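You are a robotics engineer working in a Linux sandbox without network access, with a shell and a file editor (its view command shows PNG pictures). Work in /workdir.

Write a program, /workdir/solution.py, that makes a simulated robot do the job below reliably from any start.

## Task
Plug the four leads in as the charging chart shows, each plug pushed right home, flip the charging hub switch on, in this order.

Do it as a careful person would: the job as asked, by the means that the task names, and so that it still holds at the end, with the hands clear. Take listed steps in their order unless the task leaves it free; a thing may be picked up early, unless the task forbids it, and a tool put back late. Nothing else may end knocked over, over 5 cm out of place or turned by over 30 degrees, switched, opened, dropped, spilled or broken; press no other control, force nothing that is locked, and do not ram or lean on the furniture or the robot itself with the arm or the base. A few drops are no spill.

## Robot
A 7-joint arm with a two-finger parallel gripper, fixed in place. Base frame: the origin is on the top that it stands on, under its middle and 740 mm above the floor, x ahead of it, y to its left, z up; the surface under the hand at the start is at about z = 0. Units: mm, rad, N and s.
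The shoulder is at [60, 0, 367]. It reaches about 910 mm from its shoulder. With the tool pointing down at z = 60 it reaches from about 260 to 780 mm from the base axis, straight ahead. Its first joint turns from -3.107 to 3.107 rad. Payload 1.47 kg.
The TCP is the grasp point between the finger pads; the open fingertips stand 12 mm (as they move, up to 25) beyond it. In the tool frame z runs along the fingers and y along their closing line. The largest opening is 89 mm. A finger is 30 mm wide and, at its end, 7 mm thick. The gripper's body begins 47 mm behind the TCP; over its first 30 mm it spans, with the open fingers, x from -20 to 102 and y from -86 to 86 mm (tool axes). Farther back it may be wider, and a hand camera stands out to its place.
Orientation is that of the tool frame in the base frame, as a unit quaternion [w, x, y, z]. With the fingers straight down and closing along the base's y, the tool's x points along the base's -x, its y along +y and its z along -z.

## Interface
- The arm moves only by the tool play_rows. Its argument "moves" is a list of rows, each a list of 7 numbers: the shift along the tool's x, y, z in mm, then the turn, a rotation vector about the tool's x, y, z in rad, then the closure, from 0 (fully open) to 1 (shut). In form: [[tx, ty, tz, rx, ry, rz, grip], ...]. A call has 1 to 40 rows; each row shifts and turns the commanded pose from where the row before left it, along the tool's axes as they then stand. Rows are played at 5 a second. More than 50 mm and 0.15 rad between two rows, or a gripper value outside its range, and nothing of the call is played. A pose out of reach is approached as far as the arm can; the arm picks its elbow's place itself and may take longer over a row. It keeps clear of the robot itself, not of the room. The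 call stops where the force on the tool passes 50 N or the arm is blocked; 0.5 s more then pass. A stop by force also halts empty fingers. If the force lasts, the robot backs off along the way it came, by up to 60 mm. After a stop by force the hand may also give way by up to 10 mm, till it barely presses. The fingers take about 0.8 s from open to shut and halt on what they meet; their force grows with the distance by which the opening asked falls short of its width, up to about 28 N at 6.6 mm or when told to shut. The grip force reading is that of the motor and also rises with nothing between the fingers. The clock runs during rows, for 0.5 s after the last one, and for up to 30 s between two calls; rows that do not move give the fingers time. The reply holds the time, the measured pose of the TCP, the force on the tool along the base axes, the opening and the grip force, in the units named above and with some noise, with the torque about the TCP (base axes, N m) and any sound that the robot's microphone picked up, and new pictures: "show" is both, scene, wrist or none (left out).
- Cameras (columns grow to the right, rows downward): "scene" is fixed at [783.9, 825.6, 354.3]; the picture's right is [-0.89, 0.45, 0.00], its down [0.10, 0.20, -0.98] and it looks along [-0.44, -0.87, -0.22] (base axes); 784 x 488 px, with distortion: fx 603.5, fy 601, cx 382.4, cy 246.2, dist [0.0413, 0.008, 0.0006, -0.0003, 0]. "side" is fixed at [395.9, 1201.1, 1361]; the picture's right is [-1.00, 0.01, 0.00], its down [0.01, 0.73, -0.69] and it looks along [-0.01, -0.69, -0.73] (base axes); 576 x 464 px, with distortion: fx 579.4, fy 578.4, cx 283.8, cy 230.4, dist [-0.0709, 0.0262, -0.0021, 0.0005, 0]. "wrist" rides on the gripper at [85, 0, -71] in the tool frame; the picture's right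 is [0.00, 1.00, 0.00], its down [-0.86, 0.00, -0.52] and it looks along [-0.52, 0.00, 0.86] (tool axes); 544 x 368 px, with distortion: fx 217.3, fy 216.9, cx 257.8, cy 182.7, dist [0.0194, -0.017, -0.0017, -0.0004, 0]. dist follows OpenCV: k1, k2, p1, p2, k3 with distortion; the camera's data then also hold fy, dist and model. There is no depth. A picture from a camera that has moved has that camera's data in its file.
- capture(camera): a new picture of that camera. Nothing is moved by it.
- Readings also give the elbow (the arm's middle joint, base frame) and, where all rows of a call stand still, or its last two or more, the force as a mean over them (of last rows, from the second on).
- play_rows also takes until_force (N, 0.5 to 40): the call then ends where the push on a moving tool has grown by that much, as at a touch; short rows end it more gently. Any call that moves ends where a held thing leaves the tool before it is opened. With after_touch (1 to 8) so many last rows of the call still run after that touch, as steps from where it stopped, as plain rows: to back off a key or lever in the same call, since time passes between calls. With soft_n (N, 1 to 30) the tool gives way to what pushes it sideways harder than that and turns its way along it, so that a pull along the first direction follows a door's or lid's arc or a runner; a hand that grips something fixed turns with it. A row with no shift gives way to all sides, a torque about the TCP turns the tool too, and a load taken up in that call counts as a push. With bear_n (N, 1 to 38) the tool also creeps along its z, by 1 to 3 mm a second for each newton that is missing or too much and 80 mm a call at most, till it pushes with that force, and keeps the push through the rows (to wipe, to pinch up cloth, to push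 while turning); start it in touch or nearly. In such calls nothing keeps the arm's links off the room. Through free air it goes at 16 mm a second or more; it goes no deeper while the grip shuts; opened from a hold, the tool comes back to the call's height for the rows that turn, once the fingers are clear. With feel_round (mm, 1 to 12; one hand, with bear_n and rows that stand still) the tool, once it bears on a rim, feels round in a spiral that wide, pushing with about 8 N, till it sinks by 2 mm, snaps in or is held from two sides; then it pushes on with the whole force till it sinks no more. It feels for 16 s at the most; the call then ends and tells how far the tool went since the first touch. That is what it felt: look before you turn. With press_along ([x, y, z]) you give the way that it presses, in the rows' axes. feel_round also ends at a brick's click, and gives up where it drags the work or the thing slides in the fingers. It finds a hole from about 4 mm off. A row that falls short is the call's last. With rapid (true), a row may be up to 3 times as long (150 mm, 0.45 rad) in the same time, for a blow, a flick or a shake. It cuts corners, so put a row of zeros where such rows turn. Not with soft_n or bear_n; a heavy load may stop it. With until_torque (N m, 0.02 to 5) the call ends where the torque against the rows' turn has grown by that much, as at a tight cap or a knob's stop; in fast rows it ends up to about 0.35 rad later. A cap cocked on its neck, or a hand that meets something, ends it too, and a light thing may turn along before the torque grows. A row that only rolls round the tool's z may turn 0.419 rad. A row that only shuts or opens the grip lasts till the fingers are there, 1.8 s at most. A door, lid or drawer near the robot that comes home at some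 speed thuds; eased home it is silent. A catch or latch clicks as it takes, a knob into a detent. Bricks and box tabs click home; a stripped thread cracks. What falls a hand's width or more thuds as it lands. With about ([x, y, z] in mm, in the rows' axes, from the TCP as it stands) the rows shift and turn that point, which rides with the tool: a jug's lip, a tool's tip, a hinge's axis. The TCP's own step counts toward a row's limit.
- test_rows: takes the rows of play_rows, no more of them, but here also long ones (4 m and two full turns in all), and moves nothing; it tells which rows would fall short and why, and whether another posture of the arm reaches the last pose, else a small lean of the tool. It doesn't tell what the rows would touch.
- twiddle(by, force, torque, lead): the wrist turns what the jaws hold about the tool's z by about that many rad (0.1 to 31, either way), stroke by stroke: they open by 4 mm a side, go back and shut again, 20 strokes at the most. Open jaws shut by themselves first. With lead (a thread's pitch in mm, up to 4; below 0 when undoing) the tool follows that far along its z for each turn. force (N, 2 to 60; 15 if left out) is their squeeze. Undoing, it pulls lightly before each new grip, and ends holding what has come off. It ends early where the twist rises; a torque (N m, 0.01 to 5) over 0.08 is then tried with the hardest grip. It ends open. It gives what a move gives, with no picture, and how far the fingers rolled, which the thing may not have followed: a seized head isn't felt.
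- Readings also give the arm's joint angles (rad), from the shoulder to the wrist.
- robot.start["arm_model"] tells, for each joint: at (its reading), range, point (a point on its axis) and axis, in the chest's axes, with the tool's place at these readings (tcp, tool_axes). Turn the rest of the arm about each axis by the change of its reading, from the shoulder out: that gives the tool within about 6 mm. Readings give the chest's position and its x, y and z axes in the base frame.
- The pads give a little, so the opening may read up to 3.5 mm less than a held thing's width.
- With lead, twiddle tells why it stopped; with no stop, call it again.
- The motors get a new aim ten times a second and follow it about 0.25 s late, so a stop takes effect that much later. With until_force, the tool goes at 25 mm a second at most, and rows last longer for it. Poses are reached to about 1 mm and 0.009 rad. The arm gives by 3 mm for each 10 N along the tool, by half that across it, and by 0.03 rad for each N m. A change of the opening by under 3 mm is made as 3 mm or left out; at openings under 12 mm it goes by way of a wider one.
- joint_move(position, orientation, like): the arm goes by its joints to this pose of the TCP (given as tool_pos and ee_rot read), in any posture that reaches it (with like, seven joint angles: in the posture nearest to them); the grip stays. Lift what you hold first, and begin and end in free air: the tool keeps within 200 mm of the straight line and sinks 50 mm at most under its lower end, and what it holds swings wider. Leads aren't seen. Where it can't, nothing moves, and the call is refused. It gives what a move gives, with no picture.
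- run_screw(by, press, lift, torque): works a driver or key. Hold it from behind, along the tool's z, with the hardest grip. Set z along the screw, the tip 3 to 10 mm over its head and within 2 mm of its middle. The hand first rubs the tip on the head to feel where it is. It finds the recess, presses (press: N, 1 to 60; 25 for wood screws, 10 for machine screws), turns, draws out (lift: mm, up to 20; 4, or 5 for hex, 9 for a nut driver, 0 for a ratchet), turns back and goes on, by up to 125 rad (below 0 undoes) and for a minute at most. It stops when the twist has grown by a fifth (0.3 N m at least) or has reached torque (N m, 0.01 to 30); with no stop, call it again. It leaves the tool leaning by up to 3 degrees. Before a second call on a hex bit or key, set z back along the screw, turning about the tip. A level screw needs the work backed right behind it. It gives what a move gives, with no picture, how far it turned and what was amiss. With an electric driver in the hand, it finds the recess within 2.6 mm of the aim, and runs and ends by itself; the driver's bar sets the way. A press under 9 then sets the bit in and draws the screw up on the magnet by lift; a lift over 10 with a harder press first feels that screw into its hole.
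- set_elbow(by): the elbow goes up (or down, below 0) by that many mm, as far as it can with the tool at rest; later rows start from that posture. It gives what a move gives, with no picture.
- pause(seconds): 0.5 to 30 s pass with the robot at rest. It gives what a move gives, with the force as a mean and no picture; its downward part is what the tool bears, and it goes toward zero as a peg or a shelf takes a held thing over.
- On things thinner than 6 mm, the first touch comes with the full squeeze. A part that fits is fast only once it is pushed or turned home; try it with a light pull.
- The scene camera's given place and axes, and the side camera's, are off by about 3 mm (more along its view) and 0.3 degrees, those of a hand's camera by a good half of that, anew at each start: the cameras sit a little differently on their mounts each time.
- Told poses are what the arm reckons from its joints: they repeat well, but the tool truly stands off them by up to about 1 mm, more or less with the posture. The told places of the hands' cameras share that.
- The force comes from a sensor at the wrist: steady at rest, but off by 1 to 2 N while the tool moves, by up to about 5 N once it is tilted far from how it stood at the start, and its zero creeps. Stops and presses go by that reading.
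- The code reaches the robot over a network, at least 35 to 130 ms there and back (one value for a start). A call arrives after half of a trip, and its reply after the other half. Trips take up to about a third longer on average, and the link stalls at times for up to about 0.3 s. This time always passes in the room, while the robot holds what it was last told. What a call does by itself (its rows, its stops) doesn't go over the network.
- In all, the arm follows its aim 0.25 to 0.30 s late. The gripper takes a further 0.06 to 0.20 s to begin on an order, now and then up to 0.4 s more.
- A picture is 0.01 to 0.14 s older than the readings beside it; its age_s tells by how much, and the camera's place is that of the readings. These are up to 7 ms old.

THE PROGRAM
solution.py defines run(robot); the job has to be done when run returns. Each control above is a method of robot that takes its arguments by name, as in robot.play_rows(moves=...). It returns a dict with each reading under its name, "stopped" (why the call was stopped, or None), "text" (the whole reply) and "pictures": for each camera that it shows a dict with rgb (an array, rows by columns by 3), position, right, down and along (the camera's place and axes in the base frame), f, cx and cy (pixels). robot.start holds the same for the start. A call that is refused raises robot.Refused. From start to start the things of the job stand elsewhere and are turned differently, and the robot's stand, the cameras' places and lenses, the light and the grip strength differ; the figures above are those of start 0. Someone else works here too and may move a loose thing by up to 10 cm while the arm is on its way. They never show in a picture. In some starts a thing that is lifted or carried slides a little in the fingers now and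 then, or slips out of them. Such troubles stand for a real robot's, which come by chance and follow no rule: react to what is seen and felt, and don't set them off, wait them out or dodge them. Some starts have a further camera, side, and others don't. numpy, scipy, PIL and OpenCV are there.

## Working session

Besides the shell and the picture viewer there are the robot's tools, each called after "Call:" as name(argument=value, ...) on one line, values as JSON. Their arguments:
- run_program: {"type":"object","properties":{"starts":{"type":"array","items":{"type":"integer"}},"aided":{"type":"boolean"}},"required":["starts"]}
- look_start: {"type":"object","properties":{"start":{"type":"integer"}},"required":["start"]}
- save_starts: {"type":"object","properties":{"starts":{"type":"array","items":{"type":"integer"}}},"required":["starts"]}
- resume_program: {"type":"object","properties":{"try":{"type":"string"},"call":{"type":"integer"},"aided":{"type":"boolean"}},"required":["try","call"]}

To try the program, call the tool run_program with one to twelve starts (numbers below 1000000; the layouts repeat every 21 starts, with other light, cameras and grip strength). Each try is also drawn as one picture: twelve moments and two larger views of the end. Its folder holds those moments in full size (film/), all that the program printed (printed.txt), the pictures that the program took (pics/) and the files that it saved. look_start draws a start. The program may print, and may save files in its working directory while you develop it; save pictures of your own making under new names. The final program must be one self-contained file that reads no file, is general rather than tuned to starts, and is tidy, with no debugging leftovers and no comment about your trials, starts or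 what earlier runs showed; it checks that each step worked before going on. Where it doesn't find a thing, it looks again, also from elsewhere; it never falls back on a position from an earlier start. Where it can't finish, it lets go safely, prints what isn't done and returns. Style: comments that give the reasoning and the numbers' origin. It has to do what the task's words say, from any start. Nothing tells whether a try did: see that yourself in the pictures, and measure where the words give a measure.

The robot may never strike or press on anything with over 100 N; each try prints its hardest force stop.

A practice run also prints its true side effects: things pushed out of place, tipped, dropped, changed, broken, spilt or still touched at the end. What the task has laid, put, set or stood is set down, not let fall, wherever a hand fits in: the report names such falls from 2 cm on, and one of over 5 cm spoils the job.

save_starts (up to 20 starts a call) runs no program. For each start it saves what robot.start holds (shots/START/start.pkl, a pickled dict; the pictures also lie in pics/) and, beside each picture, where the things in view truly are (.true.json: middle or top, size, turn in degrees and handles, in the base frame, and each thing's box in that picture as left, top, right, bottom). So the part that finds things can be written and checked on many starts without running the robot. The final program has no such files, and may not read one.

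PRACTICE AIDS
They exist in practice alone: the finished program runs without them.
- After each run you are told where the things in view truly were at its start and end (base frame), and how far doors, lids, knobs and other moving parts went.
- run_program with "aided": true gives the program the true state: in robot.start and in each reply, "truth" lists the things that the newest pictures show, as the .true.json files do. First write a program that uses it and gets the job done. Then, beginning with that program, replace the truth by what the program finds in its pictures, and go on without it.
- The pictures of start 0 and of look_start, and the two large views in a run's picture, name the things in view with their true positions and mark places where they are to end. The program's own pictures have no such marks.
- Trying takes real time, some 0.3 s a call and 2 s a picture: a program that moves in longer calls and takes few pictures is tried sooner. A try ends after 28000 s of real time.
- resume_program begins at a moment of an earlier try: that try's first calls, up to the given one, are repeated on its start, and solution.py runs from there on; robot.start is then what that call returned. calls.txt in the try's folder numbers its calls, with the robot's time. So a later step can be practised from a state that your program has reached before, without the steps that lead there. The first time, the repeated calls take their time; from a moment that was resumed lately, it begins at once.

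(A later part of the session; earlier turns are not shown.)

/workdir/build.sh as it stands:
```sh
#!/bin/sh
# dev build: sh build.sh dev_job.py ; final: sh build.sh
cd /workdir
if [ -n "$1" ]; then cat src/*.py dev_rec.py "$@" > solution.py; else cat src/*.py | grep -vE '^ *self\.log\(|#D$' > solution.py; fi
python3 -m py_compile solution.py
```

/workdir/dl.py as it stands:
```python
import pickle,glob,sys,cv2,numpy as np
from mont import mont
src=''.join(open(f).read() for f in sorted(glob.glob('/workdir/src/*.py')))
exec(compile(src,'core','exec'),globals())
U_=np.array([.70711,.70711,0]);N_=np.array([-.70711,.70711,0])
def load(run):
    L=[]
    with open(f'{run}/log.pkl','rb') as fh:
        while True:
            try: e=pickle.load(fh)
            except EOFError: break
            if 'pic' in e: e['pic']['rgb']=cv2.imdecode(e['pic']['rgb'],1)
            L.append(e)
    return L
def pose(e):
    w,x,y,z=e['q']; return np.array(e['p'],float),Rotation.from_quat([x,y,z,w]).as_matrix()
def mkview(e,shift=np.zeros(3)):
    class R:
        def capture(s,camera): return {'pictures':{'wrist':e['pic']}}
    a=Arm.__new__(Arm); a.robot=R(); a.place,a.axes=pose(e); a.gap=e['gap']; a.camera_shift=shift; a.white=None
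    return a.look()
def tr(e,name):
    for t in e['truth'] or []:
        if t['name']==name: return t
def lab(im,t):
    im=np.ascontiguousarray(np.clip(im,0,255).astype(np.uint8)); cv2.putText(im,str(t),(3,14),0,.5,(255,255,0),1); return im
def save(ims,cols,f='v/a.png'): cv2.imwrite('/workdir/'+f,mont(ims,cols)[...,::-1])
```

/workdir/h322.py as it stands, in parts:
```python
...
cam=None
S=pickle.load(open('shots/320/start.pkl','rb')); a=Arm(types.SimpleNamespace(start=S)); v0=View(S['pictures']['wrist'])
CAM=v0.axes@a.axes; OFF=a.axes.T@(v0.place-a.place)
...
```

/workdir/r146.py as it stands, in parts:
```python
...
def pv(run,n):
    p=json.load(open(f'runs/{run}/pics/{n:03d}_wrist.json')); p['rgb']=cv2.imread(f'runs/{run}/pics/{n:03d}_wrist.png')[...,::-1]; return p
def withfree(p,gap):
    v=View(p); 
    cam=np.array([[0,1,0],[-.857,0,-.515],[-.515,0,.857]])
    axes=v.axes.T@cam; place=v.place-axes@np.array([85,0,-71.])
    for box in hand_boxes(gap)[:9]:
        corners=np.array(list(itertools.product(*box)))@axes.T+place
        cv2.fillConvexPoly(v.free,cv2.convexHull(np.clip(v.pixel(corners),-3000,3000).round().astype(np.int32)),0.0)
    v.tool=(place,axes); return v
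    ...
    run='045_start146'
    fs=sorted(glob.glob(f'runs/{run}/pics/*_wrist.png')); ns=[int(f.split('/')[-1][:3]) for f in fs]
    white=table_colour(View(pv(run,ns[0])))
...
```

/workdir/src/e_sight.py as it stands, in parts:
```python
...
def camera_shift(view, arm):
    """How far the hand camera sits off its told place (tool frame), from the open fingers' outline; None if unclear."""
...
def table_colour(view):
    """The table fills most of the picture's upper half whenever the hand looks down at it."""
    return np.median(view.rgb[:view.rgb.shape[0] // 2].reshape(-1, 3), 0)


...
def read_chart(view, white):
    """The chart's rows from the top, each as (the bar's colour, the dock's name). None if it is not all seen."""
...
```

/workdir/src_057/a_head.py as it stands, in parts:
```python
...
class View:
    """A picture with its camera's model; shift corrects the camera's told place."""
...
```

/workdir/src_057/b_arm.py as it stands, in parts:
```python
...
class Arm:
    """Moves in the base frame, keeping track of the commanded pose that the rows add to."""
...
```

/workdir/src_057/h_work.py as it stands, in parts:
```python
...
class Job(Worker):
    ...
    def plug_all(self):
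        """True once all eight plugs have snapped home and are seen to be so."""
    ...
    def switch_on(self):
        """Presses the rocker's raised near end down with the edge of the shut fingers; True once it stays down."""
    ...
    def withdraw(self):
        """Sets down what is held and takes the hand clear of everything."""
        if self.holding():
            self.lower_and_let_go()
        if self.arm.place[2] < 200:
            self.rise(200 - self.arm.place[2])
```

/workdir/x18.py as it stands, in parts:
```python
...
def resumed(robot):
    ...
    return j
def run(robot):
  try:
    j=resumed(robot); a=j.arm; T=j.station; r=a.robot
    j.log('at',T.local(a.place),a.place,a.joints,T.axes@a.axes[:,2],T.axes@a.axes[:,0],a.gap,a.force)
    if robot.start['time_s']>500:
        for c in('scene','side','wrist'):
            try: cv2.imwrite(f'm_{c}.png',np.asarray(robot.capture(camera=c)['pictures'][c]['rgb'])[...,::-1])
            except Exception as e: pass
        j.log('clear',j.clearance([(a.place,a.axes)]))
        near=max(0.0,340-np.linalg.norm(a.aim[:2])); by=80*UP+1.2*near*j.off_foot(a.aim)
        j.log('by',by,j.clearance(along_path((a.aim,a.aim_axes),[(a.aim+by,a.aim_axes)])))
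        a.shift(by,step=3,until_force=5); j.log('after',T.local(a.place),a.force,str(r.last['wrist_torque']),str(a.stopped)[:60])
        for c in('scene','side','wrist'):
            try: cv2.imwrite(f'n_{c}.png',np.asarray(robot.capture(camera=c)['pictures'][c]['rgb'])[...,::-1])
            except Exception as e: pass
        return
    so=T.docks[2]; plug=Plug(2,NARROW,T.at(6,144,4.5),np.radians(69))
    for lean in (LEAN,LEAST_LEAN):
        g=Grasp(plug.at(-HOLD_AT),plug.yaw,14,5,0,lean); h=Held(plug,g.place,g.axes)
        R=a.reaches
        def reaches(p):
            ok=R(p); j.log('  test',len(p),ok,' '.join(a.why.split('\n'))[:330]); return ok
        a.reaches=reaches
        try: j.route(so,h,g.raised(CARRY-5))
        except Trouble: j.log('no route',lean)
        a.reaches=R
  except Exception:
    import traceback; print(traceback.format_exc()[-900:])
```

View /workdir/v/a.png

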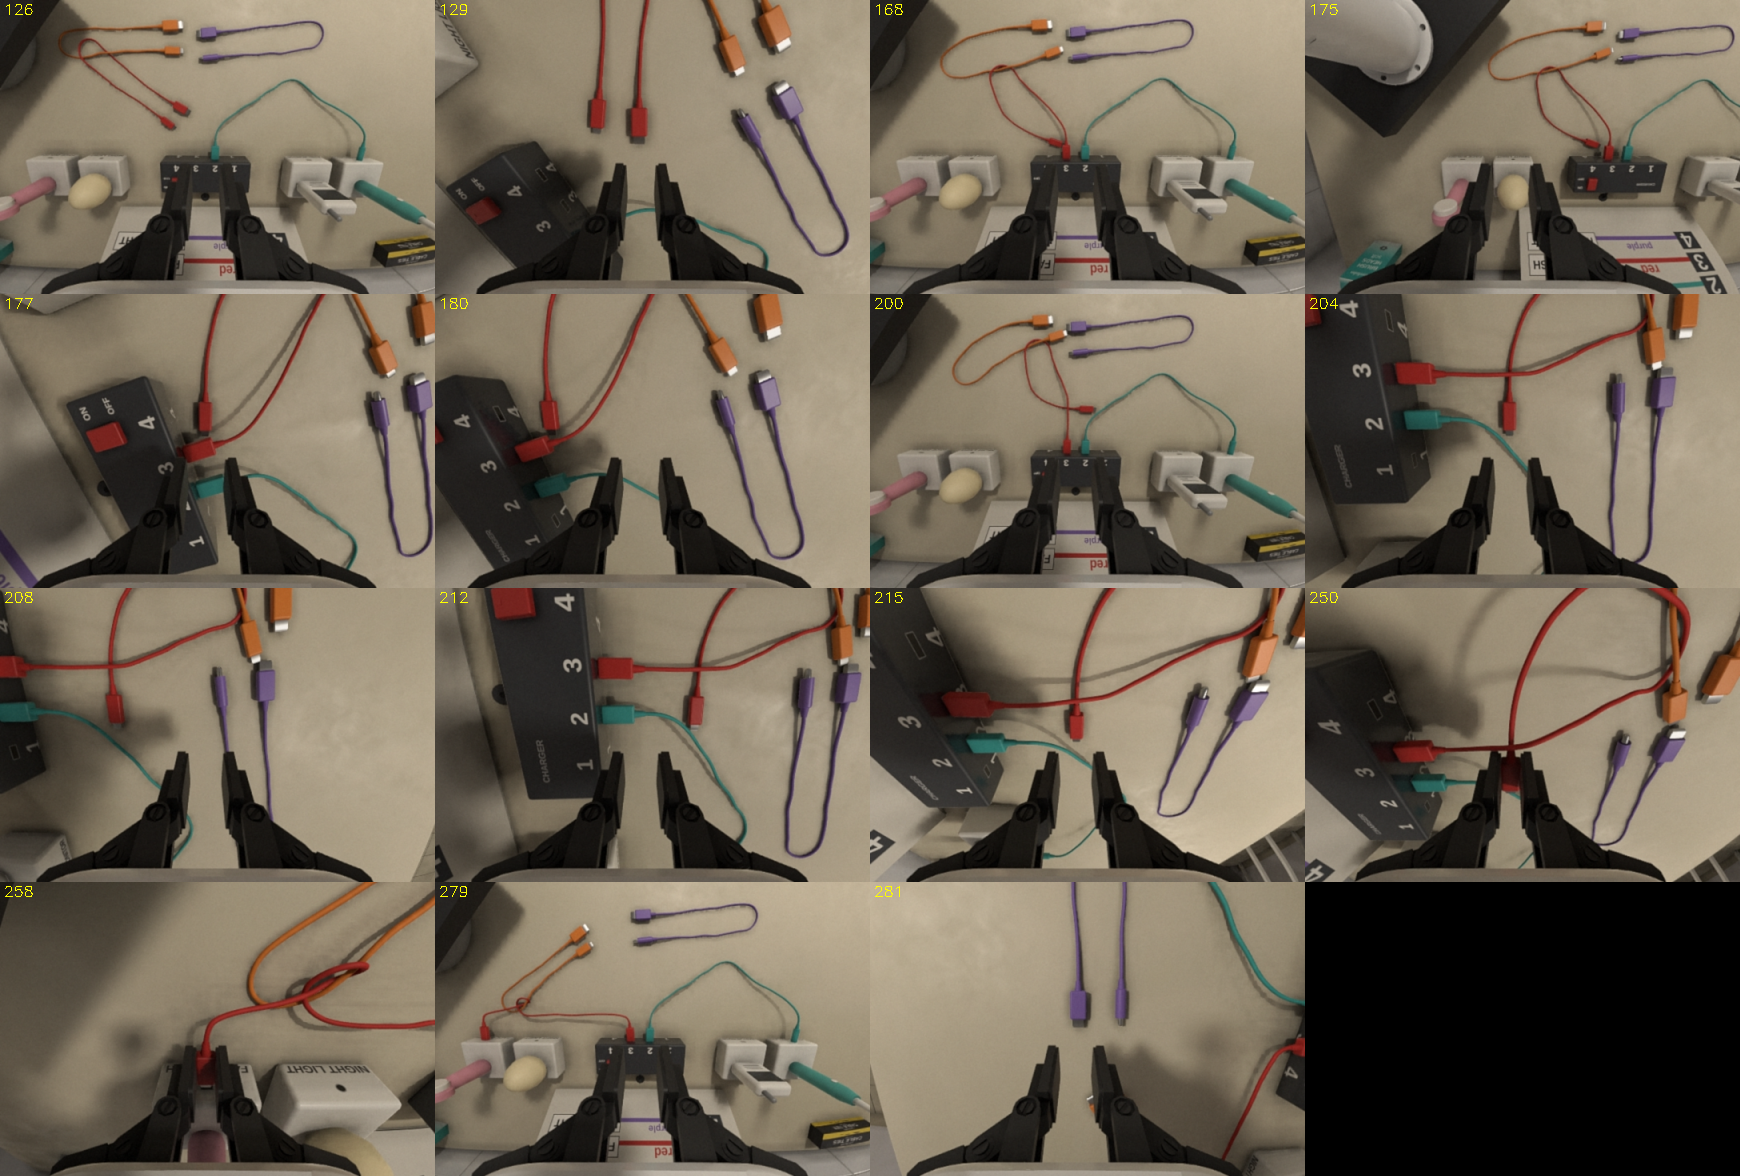

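```bash
cd /workdir; cat > mk314.py <<'E'
# usage: mk314.py RUNDIR filled(names) out.py [extra code file]
from r146 import *
import pickle,types,sys
run=sys.argv[1]
S=pickle.load(open('shots/320/start.pkl','rb')); a=Arm(types.SimpleNamespace(start=S)); v0=View(S['pictures']['wrist'])
CAM=v0.axes@a.axes; OFF=a.axes.T@(v0.place-a.place)
v=View(pv(run,1)); ax=v.axes.T@CAM
sh=camera_shift(v,types.SimpleNamespace(gap=88.8,axes=ax,place=v.place-ax@OFF)); white=table_colour(v)
ns=sorted(int(f.split('/')[-1].split('_')[0]) for f in glob.glob(f'runs/{run}/pics/*_wrist.png'))
for n in ns[:7]:
    rows=read_chart(withfree(pv(run,n),89),white)
    if rows: break
s=open('x18.py').read(); head=s[:s.index('def run(robot):')]
open(sys.argv[3],'w').write(head+f'''
def run(robot):
  try:
    j=resumed(robot); a=j.arm; T=j.station; np.random.seed(1)
    a.camera_shift=np.array({sh.tolist()}); j.white=np.array({white.tolist()},np.float32); j.colours={[complex(c) for c,_ in rows]}
    for s in T.sockets:
        if s.name in {sys.argv[2].split(',')}: s.filled=s.home=s.latched=True
    ok=j.plug_all() and j.switch_on(); j.withdraw(); print(ok,[s.name for s in T.sockets if not s.home])
  except Exception:
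    import traceback; print(traceback.format_exc()[-900:])
''')
E
python3 mk314.py 057_start314 port2,tooth,port3 x23.py; sed -n 160,201p runs/057_start314/calls.txt | tr '\n' ';'; echo 'ATTEMPTS=1
_np=Job.next_plug
Job.next_plug=lambda s,last:_np(s,last or s.station.ports[2])' > x24.py; sh build.sh dev_job.py x23.py x24.py
```

```text
160 181.2 s play_rows;161 183.9 s play_rows;162 184.7 s play_rows;163 186.3 s play_rows;164 188.1 s play_rows;165 188.3 s test_rows;166 193.3 s play_rows;167 194.9 s play_rows;168 195.7 s play_rows;169 197.1 s play_rows;170 197.9 s play_rows;171 198.9 s play_rows;172 200.8 s joint_move;173 200.9 s capture;174 203.5 s joint_move;175 205.6 s joint_move;176 208.0 s joint_move;177 208.0 s capture;178 208.3 s test_rows;179 209.5 s play_rows;180 209.6 s capture;181 209.6 s test_rows;182 209.7 s test_rows;183 211.2 s play_rows;184 211.3 s capture;185 214.5 s joint_move;186 217.7 s joint_move;187 217.8 s capture;188 217.9 s test_rows;189 218.0 s test_rows;190 218.1 s test_rows;191 218.2 s test_rows;192 218.3 s test_rows;193 218.4 s test_rows;194 218.5 s test_rows;195 218.6 s test_rows;196 218.8 s test_rows;197 219.0 s test_rows;198 219.1 s test_rows;199 219.2 s test_rows;200 219.2 s test_rows;201 219.3 s test_rows;
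```

Call:
resume_program(try="057_start314", call=165, aided=true)

```text
start 314: the program ran to its end; ended at 238 s after 33 calls; force stops 0; side effects: none; picture: runs/059_start314/film.png
truly, at the start (base frame, mm): teal lead middle [550.0, 387.0, 2.0]; teal wide plug middle [506.0, 265.0, 5.0], turned 170.0 degrees; teal round plug middle [549.0, 257.0, 6.0], turned 170.0 degrees; orange lead middle [191.0, 167.0, 3.0]; orange wide plug middle [261.0, 276.0, 5.0], turned -42.0 degrees; orange narrow plug middle [292.0, 246.0, 5.0], turned -46.0 degrees; purple lead middle [420.0, 406.0, 2.0]; purple wide plug middle [322.0, 321.0, 5.0], turned 141.0 degrees; purple round plug middle [356.0, 293.0, 6.0], turned 141.0 degrees; red lead middle [255.0, 136.0, 3.0]; red wide plug middle [380.0, 178.0, 5.0], turned -75.0 degrees; red narrow plug middle [382.0, 134.0, 5.0], turned -82.0 degrees; charging hub switch middle [487.0, 65.0, 56.0], turned to -0.0 degrees (shut 0.0, open 20.0)
truly, at the end (base frame, mm): teal lead middle [543.0, 344.0, 15.0]; teal wide plug middle [500.0, 166.0, 30.0], turned -136.0 degrees; teal round plug middle [722.0, 388.0, 31.0], turned -135.0 degrees; orange lead middle [221.0, 159.0, 3.0]; orange wide plug middle [261.0, 276.0, 5.0], turned -42.0 degrees; orange narrow plug middle [311.0, 259.0, 5.0], turned -27.0 degrees; purple lead middle [420.0, 406.0, 2.0]; purple wide plug middle [322.0, 321.0, 5.0], turned 141.0 degrees; purple round plug middle [356.0, 293.0, 6.0], turned 141.0 degrees; red lead middle [341.0, 166.0, 11.0]; red wide plug middle [470.0, 137.0, 31.0], turned -131.0 degrees; red narrow plug middle [398.0, 246.0, 6.0], turned -21.0 degrees; charging hub switch middle [487.0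, 65.0, 56.0], turned to -0.0 degrees (shut 0.0, open 20.0); charging chart middle [660.0, -23.0, 133.0], turned -135.0 degrees
truly, parts that move: charging hub switch turns from 0 (shut) to 20 (open) degrees: -0 at the start, -0 to -0 on the way, -0 at the end
False ['port1', 'port4', 'baby', 'face', 'night']
```

```bash
cd /workdir; sh build.sh; cat runs/058*/dev.txt | cut -c1-170
```

```text
cat: 'runs/058*/dev.txt': No such file or directory
```

```bash
cd /workdir; ls; wc -l src/*.py solution.py; ls runs | tail -20
```

```text
__pycache__
ask.py
build.sh
c1.py
cg.sh
dev_job.py
dev_rec.py
dev_res.py
dl.py
e40.py
e41.py
e42.py
e43.py
e44.py
ed.py
en.py
h320.py
h321.py
h322.py
k1.py
k2.py
kin.py
lib0.py
lp.pkl
m1.py
m2.py
m3.py
m33.py
m36.py
m4.py
m44.py
m5.py
m6.py
m7.py
mk314.py
mkres.py
mont.py
mv.py
p1.py
p10.py
p11.py
p12.py
p13.py
p2.py
p3.py
p4.py
p5.py
p6.py
p7.py
p8.py
p9.py
pics
pm.py
pn.py
q1.py
q2.py
q3.py
q4.py
q5.py
q6.py
q7.py
q8.py
r146.py
r2.py
runs
seg.sh
sh.py
sh2.py
sh3.py
shots
showlog.py
solution.py
solution_033.py
solution_036.py
solution_045.py
solution_057.py
src
src_012
src_017
src_020
src_021
src_030
src_032
src_033
src_036
src_045
src_057
st1.py
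st2.py
st3.py
st4.py
st5.py
st6.py
st7.py
st8.py
start0
sum.sh
sv.py
t1.py
t2.py
t3.py
t4.py
t_ask.py
t_fc.py
t_lp.py
t_os.py
unused.py
v
v1.py
x1.py
x10.py
x11.py
x12.py
x13.py
x14.py
x15.py
x16.py
x17.py
x18.py
x19.py
x2.py
x20.py
x21.py
x22.py
x23.py
x24.py
x3.py
x4.py
x5.py
x6.py
x7.py
x8.py
x9.py
   127 src/a_head.py
   204 src/b_arm.py
   241 src/c_plugs.py
    91 src/d_room.py
   240 src/e_sight.py
    78 src/f_hand.py
   302 src/g_job.py
   722 src/h_work.py
    14 src/i_run.py
  1980 solution.py
  3999 total
056_start197
056_start201
056_start26
056_start29
056_start50
056_start54
056_start71
057_start312
057_start313
057_start314
057_start315
057_start316
057_start317
057_start318
057_start319
057_start320
057_start321
057_start322
057_start323
059_start314
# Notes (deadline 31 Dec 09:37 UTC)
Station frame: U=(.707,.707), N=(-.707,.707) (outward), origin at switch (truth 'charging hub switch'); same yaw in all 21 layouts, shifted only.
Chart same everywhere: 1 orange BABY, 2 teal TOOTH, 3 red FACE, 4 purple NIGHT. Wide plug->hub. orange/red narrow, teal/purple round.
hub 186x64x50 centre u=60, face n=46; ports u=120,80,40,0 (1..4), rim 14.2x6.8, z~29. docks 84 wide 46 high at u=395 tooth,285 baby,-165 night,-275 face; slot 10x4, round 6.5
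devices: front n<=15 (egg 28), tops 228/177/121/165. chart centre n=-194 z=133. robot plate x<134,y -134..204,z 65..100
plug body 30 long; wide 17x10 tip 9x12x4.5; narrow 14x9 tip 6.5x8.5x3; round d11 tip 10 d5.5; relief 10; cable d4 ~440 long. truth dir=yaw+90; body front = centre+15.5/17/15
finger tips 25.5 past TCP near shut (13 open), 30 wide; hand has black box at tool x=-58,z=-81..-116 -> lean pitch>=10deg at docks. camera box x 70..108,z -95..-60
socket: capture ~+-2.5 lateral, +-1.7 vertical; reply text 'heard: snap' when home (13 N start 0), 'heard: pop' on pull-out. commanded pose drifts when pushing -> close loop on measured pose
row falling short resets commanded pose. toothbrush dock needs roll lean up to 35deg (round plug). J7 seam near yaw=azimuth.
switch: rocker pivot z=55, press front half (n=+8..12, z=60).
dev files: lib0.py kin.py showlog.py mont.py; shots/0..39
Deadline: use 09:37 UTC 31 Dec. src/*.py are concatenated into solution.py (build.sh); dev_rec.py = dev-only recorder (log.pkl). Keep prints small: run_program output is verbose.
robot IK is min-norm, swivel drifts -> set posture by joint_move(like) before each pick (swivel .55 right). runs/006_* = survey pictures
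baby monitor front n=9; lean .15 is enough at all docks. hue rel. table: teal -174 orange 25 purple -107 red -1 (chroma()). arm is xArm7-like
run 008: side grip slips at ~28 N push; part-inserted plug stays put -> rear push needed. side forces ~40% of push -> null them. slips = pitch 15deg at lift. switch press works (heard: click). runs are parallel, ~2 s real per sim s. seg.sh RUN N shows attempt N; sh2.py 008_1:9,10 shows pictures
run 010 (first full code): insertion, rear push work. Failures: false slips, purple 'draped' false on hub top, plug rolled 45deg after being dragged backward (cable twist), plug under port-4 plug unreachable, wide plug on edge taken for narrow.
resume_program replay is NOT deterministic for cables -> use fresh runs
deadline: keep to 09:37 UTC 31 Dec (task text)
```

```bash
cd /workdir; cat runs/059_start314/dev.txt | tail -80; python3 unused.py; awk 'length>124{print FILENAME": "FNR": "length}' solution.py
```

```text
   1  189.8 travel 0 1
   3  191.8 pic 0 survey
   3  191.8 travel 0 1
   5  194.7 pic 1 survey
   5  194.7 travel 0 1
   7  198.0 pic 2 survey
   7  198.0 travel 0 1
   9  201.8 pic 3 survey
   9  201.8 next face {'port1': 120, 'baby': 150, 'face': -177, 'port4': 113, 'night': 143}
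   9  201.8 travel 0 1
  11  204.8 pic 4 top
  11  204.8 top <red narrow [-44.  28.] yaw 23 mis 0.04 | err [-0.2  1.6 -0.5] tilt 90 z [0.0, 9.0]>
  14  206.4 pic 5 side
  14  206.4 stereo <red narrow [-44.  28.] yaw 24 mis 0.09 roll 0 dip -3 up -1.7 | err [-0.2  2.  -0.9] tilt 90 z [0.0, 9.0]>
  14  206.4 litter [3.36 3.36]
  14  206.4 lay out 12.401276 14 27.0
  14  206.4 travel 0 1
  21  216.3 touch [0.16 -0.21 -0.37] [0.7 -0.3 0.4] STOP 11: the force on the tool
  23  218.7 gap 14.4
  23  218.7 draw out
  26  223.4 lay down [91.9 91.9 0.0] 0.79 0.0 103
attrs set()
globals set()
undefined set()
```

```bash
cd /workdir; cat src/a_head.py src/g_job.py
```

```text
"""Plug four leads into a charging hub and its docks as the chart shows, then switch the hub on.

The hand camera finds the hub, the docks, the chart and the plugs. Each plug is taken from above
by its sides, measured in the fingers, lined up with its socket and pushed till it snaps home.
A plug that lies badly is first laid out in the open. Units are mm, rad and N.
"""
import collections
import contextlib
import copy
import itertools

import cv2
import numpy as np
from scipy import ndimage
from scipy.optimize import least_squares
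from scipy.spatial.transform import Rotation

UP = np.array([0.0, 0.0, 1.0])


class Trouble(Exception):
    """A step did not work out; the caller looks again or tries another way."""


MISHAPS = (Trouble, ValueError, IndexError, cv2.error)      # the others come of a fit that has nothing to go on


# ---------------------------------------------------------------- geometry

def unit(v):
    return v / np.linalg.norm(v)


def heading(yaw):
    return np.array([np.cos(yaw), np.sin(yaw), 0.0])


def wrap(angle):
    return (angle + np.pi) % (2 * np.pi) - np.pi


def turn(rotvec):
    return cv2.Rodrigues(np.asarray(rotvec, float))[0]


def turn_between(a, b):
    """The rotation vector, in a's axes, that takes the frame a to the frame b."""
    return Rotation.from_matrix(a.T @ b).as_rotvec()


def yaw_of(v):
    return np.arctan2(v[1], v[0])


def frame(yaw, roll=0.0, dip=0.0):
    """Axes of a thing whose x points along yaw, dips below the level, and is what it is rolled about."""
    return turn([0, 0, yaw]) @ turn([0, dip, 0]) @ turn([roll, 0, 0])


def tool_frame(yaw, lean=0.0, roll=0.0):
    """Fingers down and the camera looking along yaw; lean puts the fingertips ahead of the wrist."""
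    return frame(yaw, roll) @ turn([0, -lean, 0]) @ np.diag([-1.0, 1.0, -1.0])


def box_points(x, y, z, spacing=14.0):
    """Points spread over the faces of the box that spans the three ranges."""
    axes = [np.linspace(a, b, int(np.ceil(abs(b - a) / spacing)) + 1) for a, b in (x, y, z)]
    grid = np.stack(np.meshgrid(*axes, indexing="ij"), -1)
    shell = np.ones(grid.shape[:3], bool)
    shell[1:-1, 1:-1, 1:-1] = False
    return grid[shell]


def box_distance(points, low, high):
    """Distance of points from an axis-aligned box, below zero inside it."""
    d = np.maximum(low - points, points - high)
    return np.linalg.norm(np.maximum(d, 0), axis=-1) + np.minimum(d.max(-1), 0)


class View:
    """A picture with its camera's model; shift corrects the camera's told place."""

    def __init__(self, picture, shift=0.0):
        self.rgb = np.asarray(picture["rgb"], np.float32)
        self.place = np.asarray(picture["position"], float) + shift
        u, _, v = np.linalg.svd(np.array([picture[k] for k in ("right", "down", "along")], float))
        self.axes = u @ v
        self.focal = np.array([picture["f"], picture.get("fy", picture["f"])])
        self.centre = np.array([picture["cx"], picture["cy"]]) - 0.5       # counted from the first pixel's middle
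        self.dist = np.asarray(picture.get("dist", np.zeros(5)), float)
        self.free = np.ones(self.rgb.shape[:2], np.float32)     # 0 where the hand hides the room
        self.leads = np.zeros_like(self.free)                   # 1 where a lead shows; see paint

    def pixel(self, points):
        q = (np.asarray(points, float) - self.place) @ self.axes.T
        depth = np.maximum(q[..., 2], 1.0)
        x, y = q[..., 0] / depth, q[..., 1] / depth
        k1, k2, p1, p2, k3 = self.dist
        r = np.minimum(x * x + y * y, 2.6)      # the lens model folds back beyond the picture's corners
        g = 1 + r * (k1 + r * (k2 + r * k3))
        bent = np.stack([x * g + 2 * p1 * x * y + p2 * (r + 2 * x * x),
                         y * g + p1 * (r + 2 * y * y) + 2 * p2 * x * y], -1)
        return bent * self.focal + self.centre

    def ray(self, pixels):
        pixels = np.asarray(pixels, float)
        matrix = np.array([[self.focal[0], 0, self.centre[0]], [0, self.focal[1], self.centre[1]], [0, 0, 1]])
        flat = cv2.undistortPoints(pixels.reshape(-1, 1, 2), matrix, self.dist).reshape(pixels.shape)
        rays = np.concatenate([flat, np.ones(flat.shape[:-1] + (1,))], -1) @ self.axes
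        return rays / np.linalg.norm(rays, axis=-1, keepdims=True)

    def on_plane(self, pixels, point, normal):
        rays = self.ray(pixels)
        return self.place + rays * ((point - self.place) @ normal / (rays @ normal))[..., None]

    def sample(self, image, points):
        """The image's values where a grid of points shows; zero outside the picture."""
        at = np.clip(self.pixel(points), -9, 9999).astype(np.float32)
        return cv2.remap(image, at[..., 0], at[..., 1], cv2.INTER_LINEAR)


def plane_grid(origin, across, along, columns, rows):
    return origin + columns[None, :, None] * across + rows[:, None, None] * along


def level_grid(origin, yaw, ahead, aside):
    return plane_grid(origin, heading(yaw), heading(yaw + np.pi / 2), ahead, aside)


# ---------------------------------------------------------------- getting about and looking

class Worker:
    """The arm with what it knows of the table: moves clear of things and takes pictures."""

    def __init__(self, robot):
        self.arm = Arm(robot)
        self.white = table_colour(View(robot.start["pictures"]["wrist"]))
        self.station = None
        self.colours = []
        self.touches = [0.0]    # heights at which the table was felt; it is told to be at about 0

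    @property
    def table(self):
        return float(np.median(self.touches))

    def look(self):
        arm = self.arm
        view = arm.look()
        if not arm.camera_shift.any() and arm.opening == FULL_OPENING:      # tried on each picture till one is clear
            shift = camera_shift(view, arm)
            if shift is not None:
                arm.camera_shift, view.place = shift, view.place + arm.axes @ shift
        if self.colours:
            paint(view, self.white, self.colours)
        return view

    def clearance(self, poses, gap=None, held=None):
        if self.station is None:    # nothing on the table is taller than the chart, 265
            return min(place[2] for place, _ in poses) - 290
        return self.station.clearance(poses, self.arm.gap if gap is None else gap, held)

    def swing_is_clear(self, first, last):
        """Whether the hand stays clear while the joints go evenly from one posture to the other."""
        count = int(3 + np.abs(last - first).max() / 0.12)
        poses = [self.arm.kinematics.forward(joints)[:2] for joints in np.linspace(first, last, count)]
        places = np.array([place for place, _ in poses])
        lower = places[[0, -1], 2].min()
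        # The robot refuses a swing that sinks by 50 or strays by 200.
        return (places[:, 2].min() > max(min(lower - 12, 130), lower - 45)
                and np.linalg.norm(places - np.linspace(places[0], places[-1], count), axis=1).max() < 180
                and self.clearance(poses) > min(25.0, self.clearance([poses[0], poses[-1]]) - 4))

    def stops(self, first, last, splits):
        """Postures that lead from the first to the last by clear swings; None if there are none."""
        if self.swing_is_clear(first, last):
            return [last]
        kinematics = self.arm.kinematics
        halfway = (kinematics.forward(first)[0] + kinematics.forward(last)[0]) / 2
        outward = -self.station.inward if self.station else np.zeros(3)
        clear_of_foot = max(0.0, 300 - np.linalg.norm(halfway[:2])) * unit(halfway * [1, 1, 0])
        for up, out in ((40, 30), (130, 70), (200, 130), (260, 30)) if splits else ():
            middle = kinematics.nudged((first + last) / 2, halfway + up * UP + out * outward + clear_of_foot)
            if self.clearance([kinematics.forward(middle)[:2]]) > 15:
                before = self.stops(first, middle, splits - 1)
                after = before and self.stops(middle, last, splits - 1)
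                if after:
                    return before + after
        return None

    def off_foot(self, place):
        """The way along the row that leads away from the robot's foot."""
        return self.station.left * np.sign(self.station.left @ place)

    def rise(self, height):
        """Lifts the hand; near the robot's foot it also moves off, or the elbow would have to fold too far."""
        near = max(0.0, 340 - np.linalg.norm(self.arm.aim[:2]))
        self.arm.shift(height * UP + (1.2 * near * self.off_foot(self.arm.aim) if self.station else 0))

    def travel(self, place, axes, may_flip=True, joints=None):
        """Goes to a pose by the joints, so that the arm arrives in a known posture, or in the one given."""
        arm = self.arm
        goal = arm.kinematics.posture(place, axes, may_flip) if joints is None else joints
        if goal is None or self.clearance([(place, axes)]) < 4:
            raise Trouble("out of reach")
        last = goal if goal[3] < FOLD else arm.kinematics.nudged(goal, place + 30 * UP)     # rows do the rest
        for rise in (0, 80, 110):
            if rise:
                self.rise(np.clip(450 - arm.place[2], 0, rise))
            stops = next(filter(None, (self.stops(arm.joints, last, splits) for splits in (1, 2, 3))), [])
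            self.log("travel", rise, len(stops))
            with contextlib.suppress(arm.robot.Refused):    # then nothing has moved, and rows may still get there
                for stop in stops:
                    arm.take_posture(*((place, axes) if stop is goal else arm.kinematics.forward(stop)[:2]), stop)
                    if arm.stopped:
                        self.log("travel stopped", arm.stopped)
                        break
            line = [(place, axes)]
            if (stops and not arm.is_at(place, axes) and not arm.stopped
                    and self.clearance(along_path((arm.aim, arm.aim_axes), line)) > 6 and arm.reaches(line)):
                arm.move(line)
            if arm.is_at(place, axes):
                return
            self.log("not there", goal, round(self.clearance(along_path((arm.aim, arm.aim_axes), line))), getattr(arm, "why", "")[:200])
        raise Trouble("no clear way for the arm")

    def rolls(self, place, angles):
        """Rolls about the plugs' way that ease the reach: the wrist comes nearer at far places, goes off at near ones."""
        return np.sign(self.station.left @ place) * np.sign(np.linalg.norm(place[:2]) - 450) * np.array(angles)

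    def look_from(self, camera, turns):
        """A picture with the camera at a place, in the first of the hand's turns that the arm can take."""
        for axes in turns:
            try:
                self.travel(camera - axes @ CAMERA_AT, axes)
            except Trouble:
                continue
            return self.look()
        return None

    def look_at_row(self, left, out, up, lean):
        """A picture toward the row from a place in its axes."""
        camera = self.station.at(left, out, up)
        turns = [tool_frame(self.station.yaw, lean, roll) for roll in self.rolls(camera, (0, 0.3, 0.6))]
        return self.look_from(camera, turns)

    # ---- learning the station

    def find_hub(self):
        """Looks down from several places till the hub shows, then measures its ports from the front."""
        stands = [None] + [(np.array([x, y, 450.0]), yaw) for x, y in ((360, 100), (360, -120), (480, 0), (360, 300))
                           for yaw in (-0.8, 0.3)]
        for stand in stands:
            self.station = None
            view = self.look_from(stand[0], [tool_frame(stand[1], -0.2)]) if stand else self.look()
            self.station = spot_hub(view) if view else None
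            if self.station is None:
                continue
            for left, out, up in ((0, 165, 115), (50, 150, 100), (-50, 150, 130)):
                view = self.look_at_row(left, out, up, 0.5)
                measured = measure_hub(view, self.station) if view else None
                if measured:
                    self.station = measured
                    return
        raise Trouble("the hub was not found")

    def find_chart(self):
        """The chart leans behind the hub; its rows give the leads' colours and the docks' names."""
        for left, out, up in ((20, 15, 330), (-60, 25, 350), (100, 25, 350), (20, 70, 400),
                              (-140, 50, 380), (190, 50, 380)):
            view = self.look_at_row(left, out, up, 0.55)
            rows = read_chart(view, self.white) if view else None
            if rows:
                self.colours = [colour for colour, _ in rows]
                return [name for _, name in rows]
        raise Trouble("the chart could not be read")

    def find_docks(self, names):
        """Looks along the row on both sides of the hub till every name of the chart is found on a dock."""
        seen = []
        for left, out, up in ((260, 180, 130), (-260, 155, 135), (190, 200, 150), (-190, 180, 150),
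                              (330, 160, 110), (-320, 150, 110)):
            view = self.look_at_row(left, out, up, 0.5 if left > 0 else 0.33)
            seen += spot_docks(view, self.station) if view else []
            scores = np.array([[likeness(name, dock.label) for name in names] for dock in seen]).reshape(-1, len(names))
            scores = np.where(scores == scores.max(1, keepdims=True), scores, 0)
            if len(seen) and scores.max(0).min() > 0.6:     # a wrong name matches by 0.5 at most, the right one by 0.8
                docks = [seen[k] for k in scores.argmax(0)]
                if min(np.linalg.norm(a.place - b.place) for a, b in itertools.combinations(docks, 2)) > 50:
                    return docks
        raise Trouble("not all docks were found")

    def learn_station(self):
        self.find_hub()
        docks = self.find_docks(self.find_chart())
        hub = self.station
        # All sockets are level: where the docks' rays pass that height, the row's long line is found.
        level = hub.origin[2] + SOCKET_HEIGHT
        places = [d.seen_from + (d.place - d.seen_from) * (level - d.seen_from[2]) / (d.place[2] - d.seen_from[2])
                  for d in docks]
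        lefts, outs, _ = hub.local(np.array(places + [hub.origin])).T
        station = self.station = Station(hub.origin * [1, 1, 0], hub.yaw + np.arctan(np.polyfit(lefts, outs, 1)[0]))
        station.ports = [Socket(f"hub port {k + 1}", WIDE, station.at(left, 0, SOCKET_HEIGHT))
                         for k, left in enumerate(PORTS_AT)]
        station.docks = docks
        for row, (port, dock) in enumerate(zip(station.ports, docks)):
            ray = dock.place - dock.seen_from
            dock.place = dock.seen_from + ray * station.local(dock.seen_from)[1] / (ray @ station.inward)
            dock.place[2] = SOCKET_HEIGHT
            dock.name = f"the dock of chart row {row + 1}"
            port.colour = dock.colour = row

    # ---- finding the plugs

    def seated(self, socket):
        return Plug(socket.colour, socket.shape, socket.place - BODY / 2 * self.station.inward, self.station.yaw)

    def loose_plugs(self, view, colour):
        """The lead's plugs that are not in yet, as far as the picture shows them: {socket: plug}."""
        sockets = [s for s in self.station.sockets if s.colour == colour]

        def usable(points):
            left, out, _ = np.moveaxis(self.station.local(points), -1, 0)
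            off_docks = np.min([np.abs(left - self.station.local(dock.place)[0]) for dock in self.station.docks], 0)
            ok = (out > 2) | ((out > -50) & (np.abs(left) > HUB_HALF) & (off_docks > 42))     # or in a gap of the row
            for socket in sockets:
                if socket.filled:
                    shown = view.on_plane(view.pixel(self.seated(socket).middle), points[0, 0], UP)
                    ok &= np.linalg.norm(points - shown, axis=-1) > 20
            return ok

        def cost(plugs):
            found = [plug for plug in plugs if plug]
            if len(found) == 2 and np.linalg.norm(found[0].middle - found[1].middle) < 11:
                return np.inf
            return sum(plug.misfit if plug else 0.4 for plug in plugs)

        wanted = [s for s in sockets if not s.filled]
        fits = [[plug.fitted([view]) for plug in spot_plugs(view, colour, s.shape, self.table, usable)] for s in wanted]
        options = [[plug for plug in plugs if usable(plug.middle[None, None])] + [None] for plugs in fits]
        return {s: plug for s, plug in zip(wanted, min(itertools.product(*options), key=cost)) if plug}

    def survey(self, enough):
        """The loose plugs, {socket: (plug, view)}, each as it was seen best; looks on till enough of them are sure."""
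        found, sure = {}, set()
        wanted = [s for s in self.station.sockets if not s.filled]
        for left, out in ((0, 120), (0, 300), (230, 130), (-230, 120), (120, 60), (-120, 60)):
            view = self.look_at_row(left, out, 390, -0.3)
            for colour in {s.colour for s in wanted if s not in sure} if view else ():
                for socket, plug in self.loose_plugs(view, colour).items():
                    if socket not in found or plug.misfit < found[socket][0].misfit - 0.03:
                        found[socket] = plug, view
            sure = {socket for socket, (plug, _) in found.items() if plug.misfit < 0.18 and plug.shown > SHOWN}
            if enough(sure) or len(sure) == len(wanted):
                break
        return found

    def look_down_on(self, point, yaw):
        """A close picture from straight above a point, if possible with the hand turned to yaw."""
        ways = [yaw, *(self.station.yaw + np.array([0, -1.3, -2.2, 1.2])), yaw_of(point)]
        for height, lean, way in itertools.product((190, 270, 350), (-0.3, -0.05, 0.3), ways):
            view = self.look_from(np.r_[point[:2], height], [tool_frame(way, lean)])
            if view:
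                return view
        raise Trouble("no place to look from")

    def examine(self, socket, plug):
        """Finds a plug again from close above; someone may have moved it since it was seen."""
        for aside in (0, 0, 70, -70):       # from the side, the camera sees under a cable that arches over the plug
            view = self.look_down_on(plug.at(-BODY - 5) + aside * heading(plug.yaw + np.pi / 2), plug.yaw)
            fits = filter(None, (self.loose_plugs(view, socket.colour).get(socket), plug.fitted([view])))
            seen = min((fit for fit in fits if fit.shown > SHOWN), default=None,
                       key=lambda fit: fit.misfit + 0.1 * (np.linalg.norm(fit.middle - plug.middle) > 30))
            self.log("top", seen)
            if seen and np.linalg.norm(seen.middle - plug.middle) < 30:
                return self.measure(seen, view), view
            plug = seen or plug
        raise Trouble("the plug is not where it was seen")

    def measure(self, plug, view):
        """The plug's pose with its dip, from two more pictures to either side: a bent cable may lift its rear."""
        arm, views = self.arm, [view]
        place, axes = view.tool
        for side in (1, -1):
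            for aside in (95, 60):
                pose = [(place + side * aside * heading(plug.yaw + np.pi / 2), axes)]
                if self.clearance(along_path((arm.aim, arm.aim_axes), pose)) > 8 and arm.reaches(pose):
                    arm.move(pose)
                    views.append(self.look())
                    break
        tilted = plug.fitted(views, (0, 1, 2, 3, 5))
        self.log("stereo", tilted)
        if len(views) > 1 and tilted.misfit < 0.2 and abs(tilted.dip) > 0.06:   # a level plug reads 0.04 at most
            return tilted.resting(self.table, tilted.dip).fitted([view])
        return plug

    def underpass(self, plug, view, overview, length):
        """The last spot within that length where a plug's cable runs under a lead to the hub's other side; else None.

        Carried off over such a lead, the plug would hook its cable round it, and the two would pull each other taut."""
        sides = {dock.colour: self.station.local(dock.place)[0] > 0 for dock in self.station.docks}
        others = {s.colour for s in self.station.sockets if s.filled and sides[s.colour] != sides[plug.colour]}
        close, seen_at = view, np.inf
        for spot, other in itertools.product(follow_cable([view, overview], plug, self.table, length)[::-1], others):
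            if (patch_at(spot.view, other, spot.point, 6) > 0.5).sum() > 25:
                if spot.view is view:
                    close = view
                elif seen_at - spot.run > 60:       # only a close picture tells which is on top
                    close, seen_at = self.look_down_on(spot.point, spot.yaw), spot.run
                if runs_under(close, spot.point, plug.colour, other):
                    return spot._replace(view=close)
        return None

    def stands_out(self, socket, view):
        """How far a socket's plug stands out from home in a picture, None if there is none; notes if it is askew."""
        seated, view = self.seated(socket), copy.copy(view)
        # The glossy face mirrors the plug, which would make it seem longer.
        mirrored = view.pixel(socket.shape.parts[0] * [-1, 1.4, 1] @ seated.axes.T + seated.at(2))
        view.free = cv2.fillConvexPoly(view.free.copy(), cv2.convexHull(mirrored.round().astype(np.int32)), 0.0)
        plug = seated.fitted([view])
        out, aside, _ = (seated.place - plug.place) @ seated.axes
        self.log("check", socket.name, out, aside, plug.misfit, np.degrees(wrap(plug.yaw - seated.yaw)), plug.shown)
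        turned = abs(wrap(plug.yaw - seated.yaw))
        # At an empty socket the fit wanders off to where nothing can be seen.
        if plug.shown < SHOWN or plug.misfit > 0.35 or abs(aside) > 4 or turned > 0.45 or out < -7:
            return None
        if out > socket.shape.tip + 1.5:    # so one that has dropped to the table seems from the camera's side
            return None
        socket.askew = turned > 0.1     # a cable's own spring turns a plug by up to 0.07, and this is read to 0.02
        return out
```

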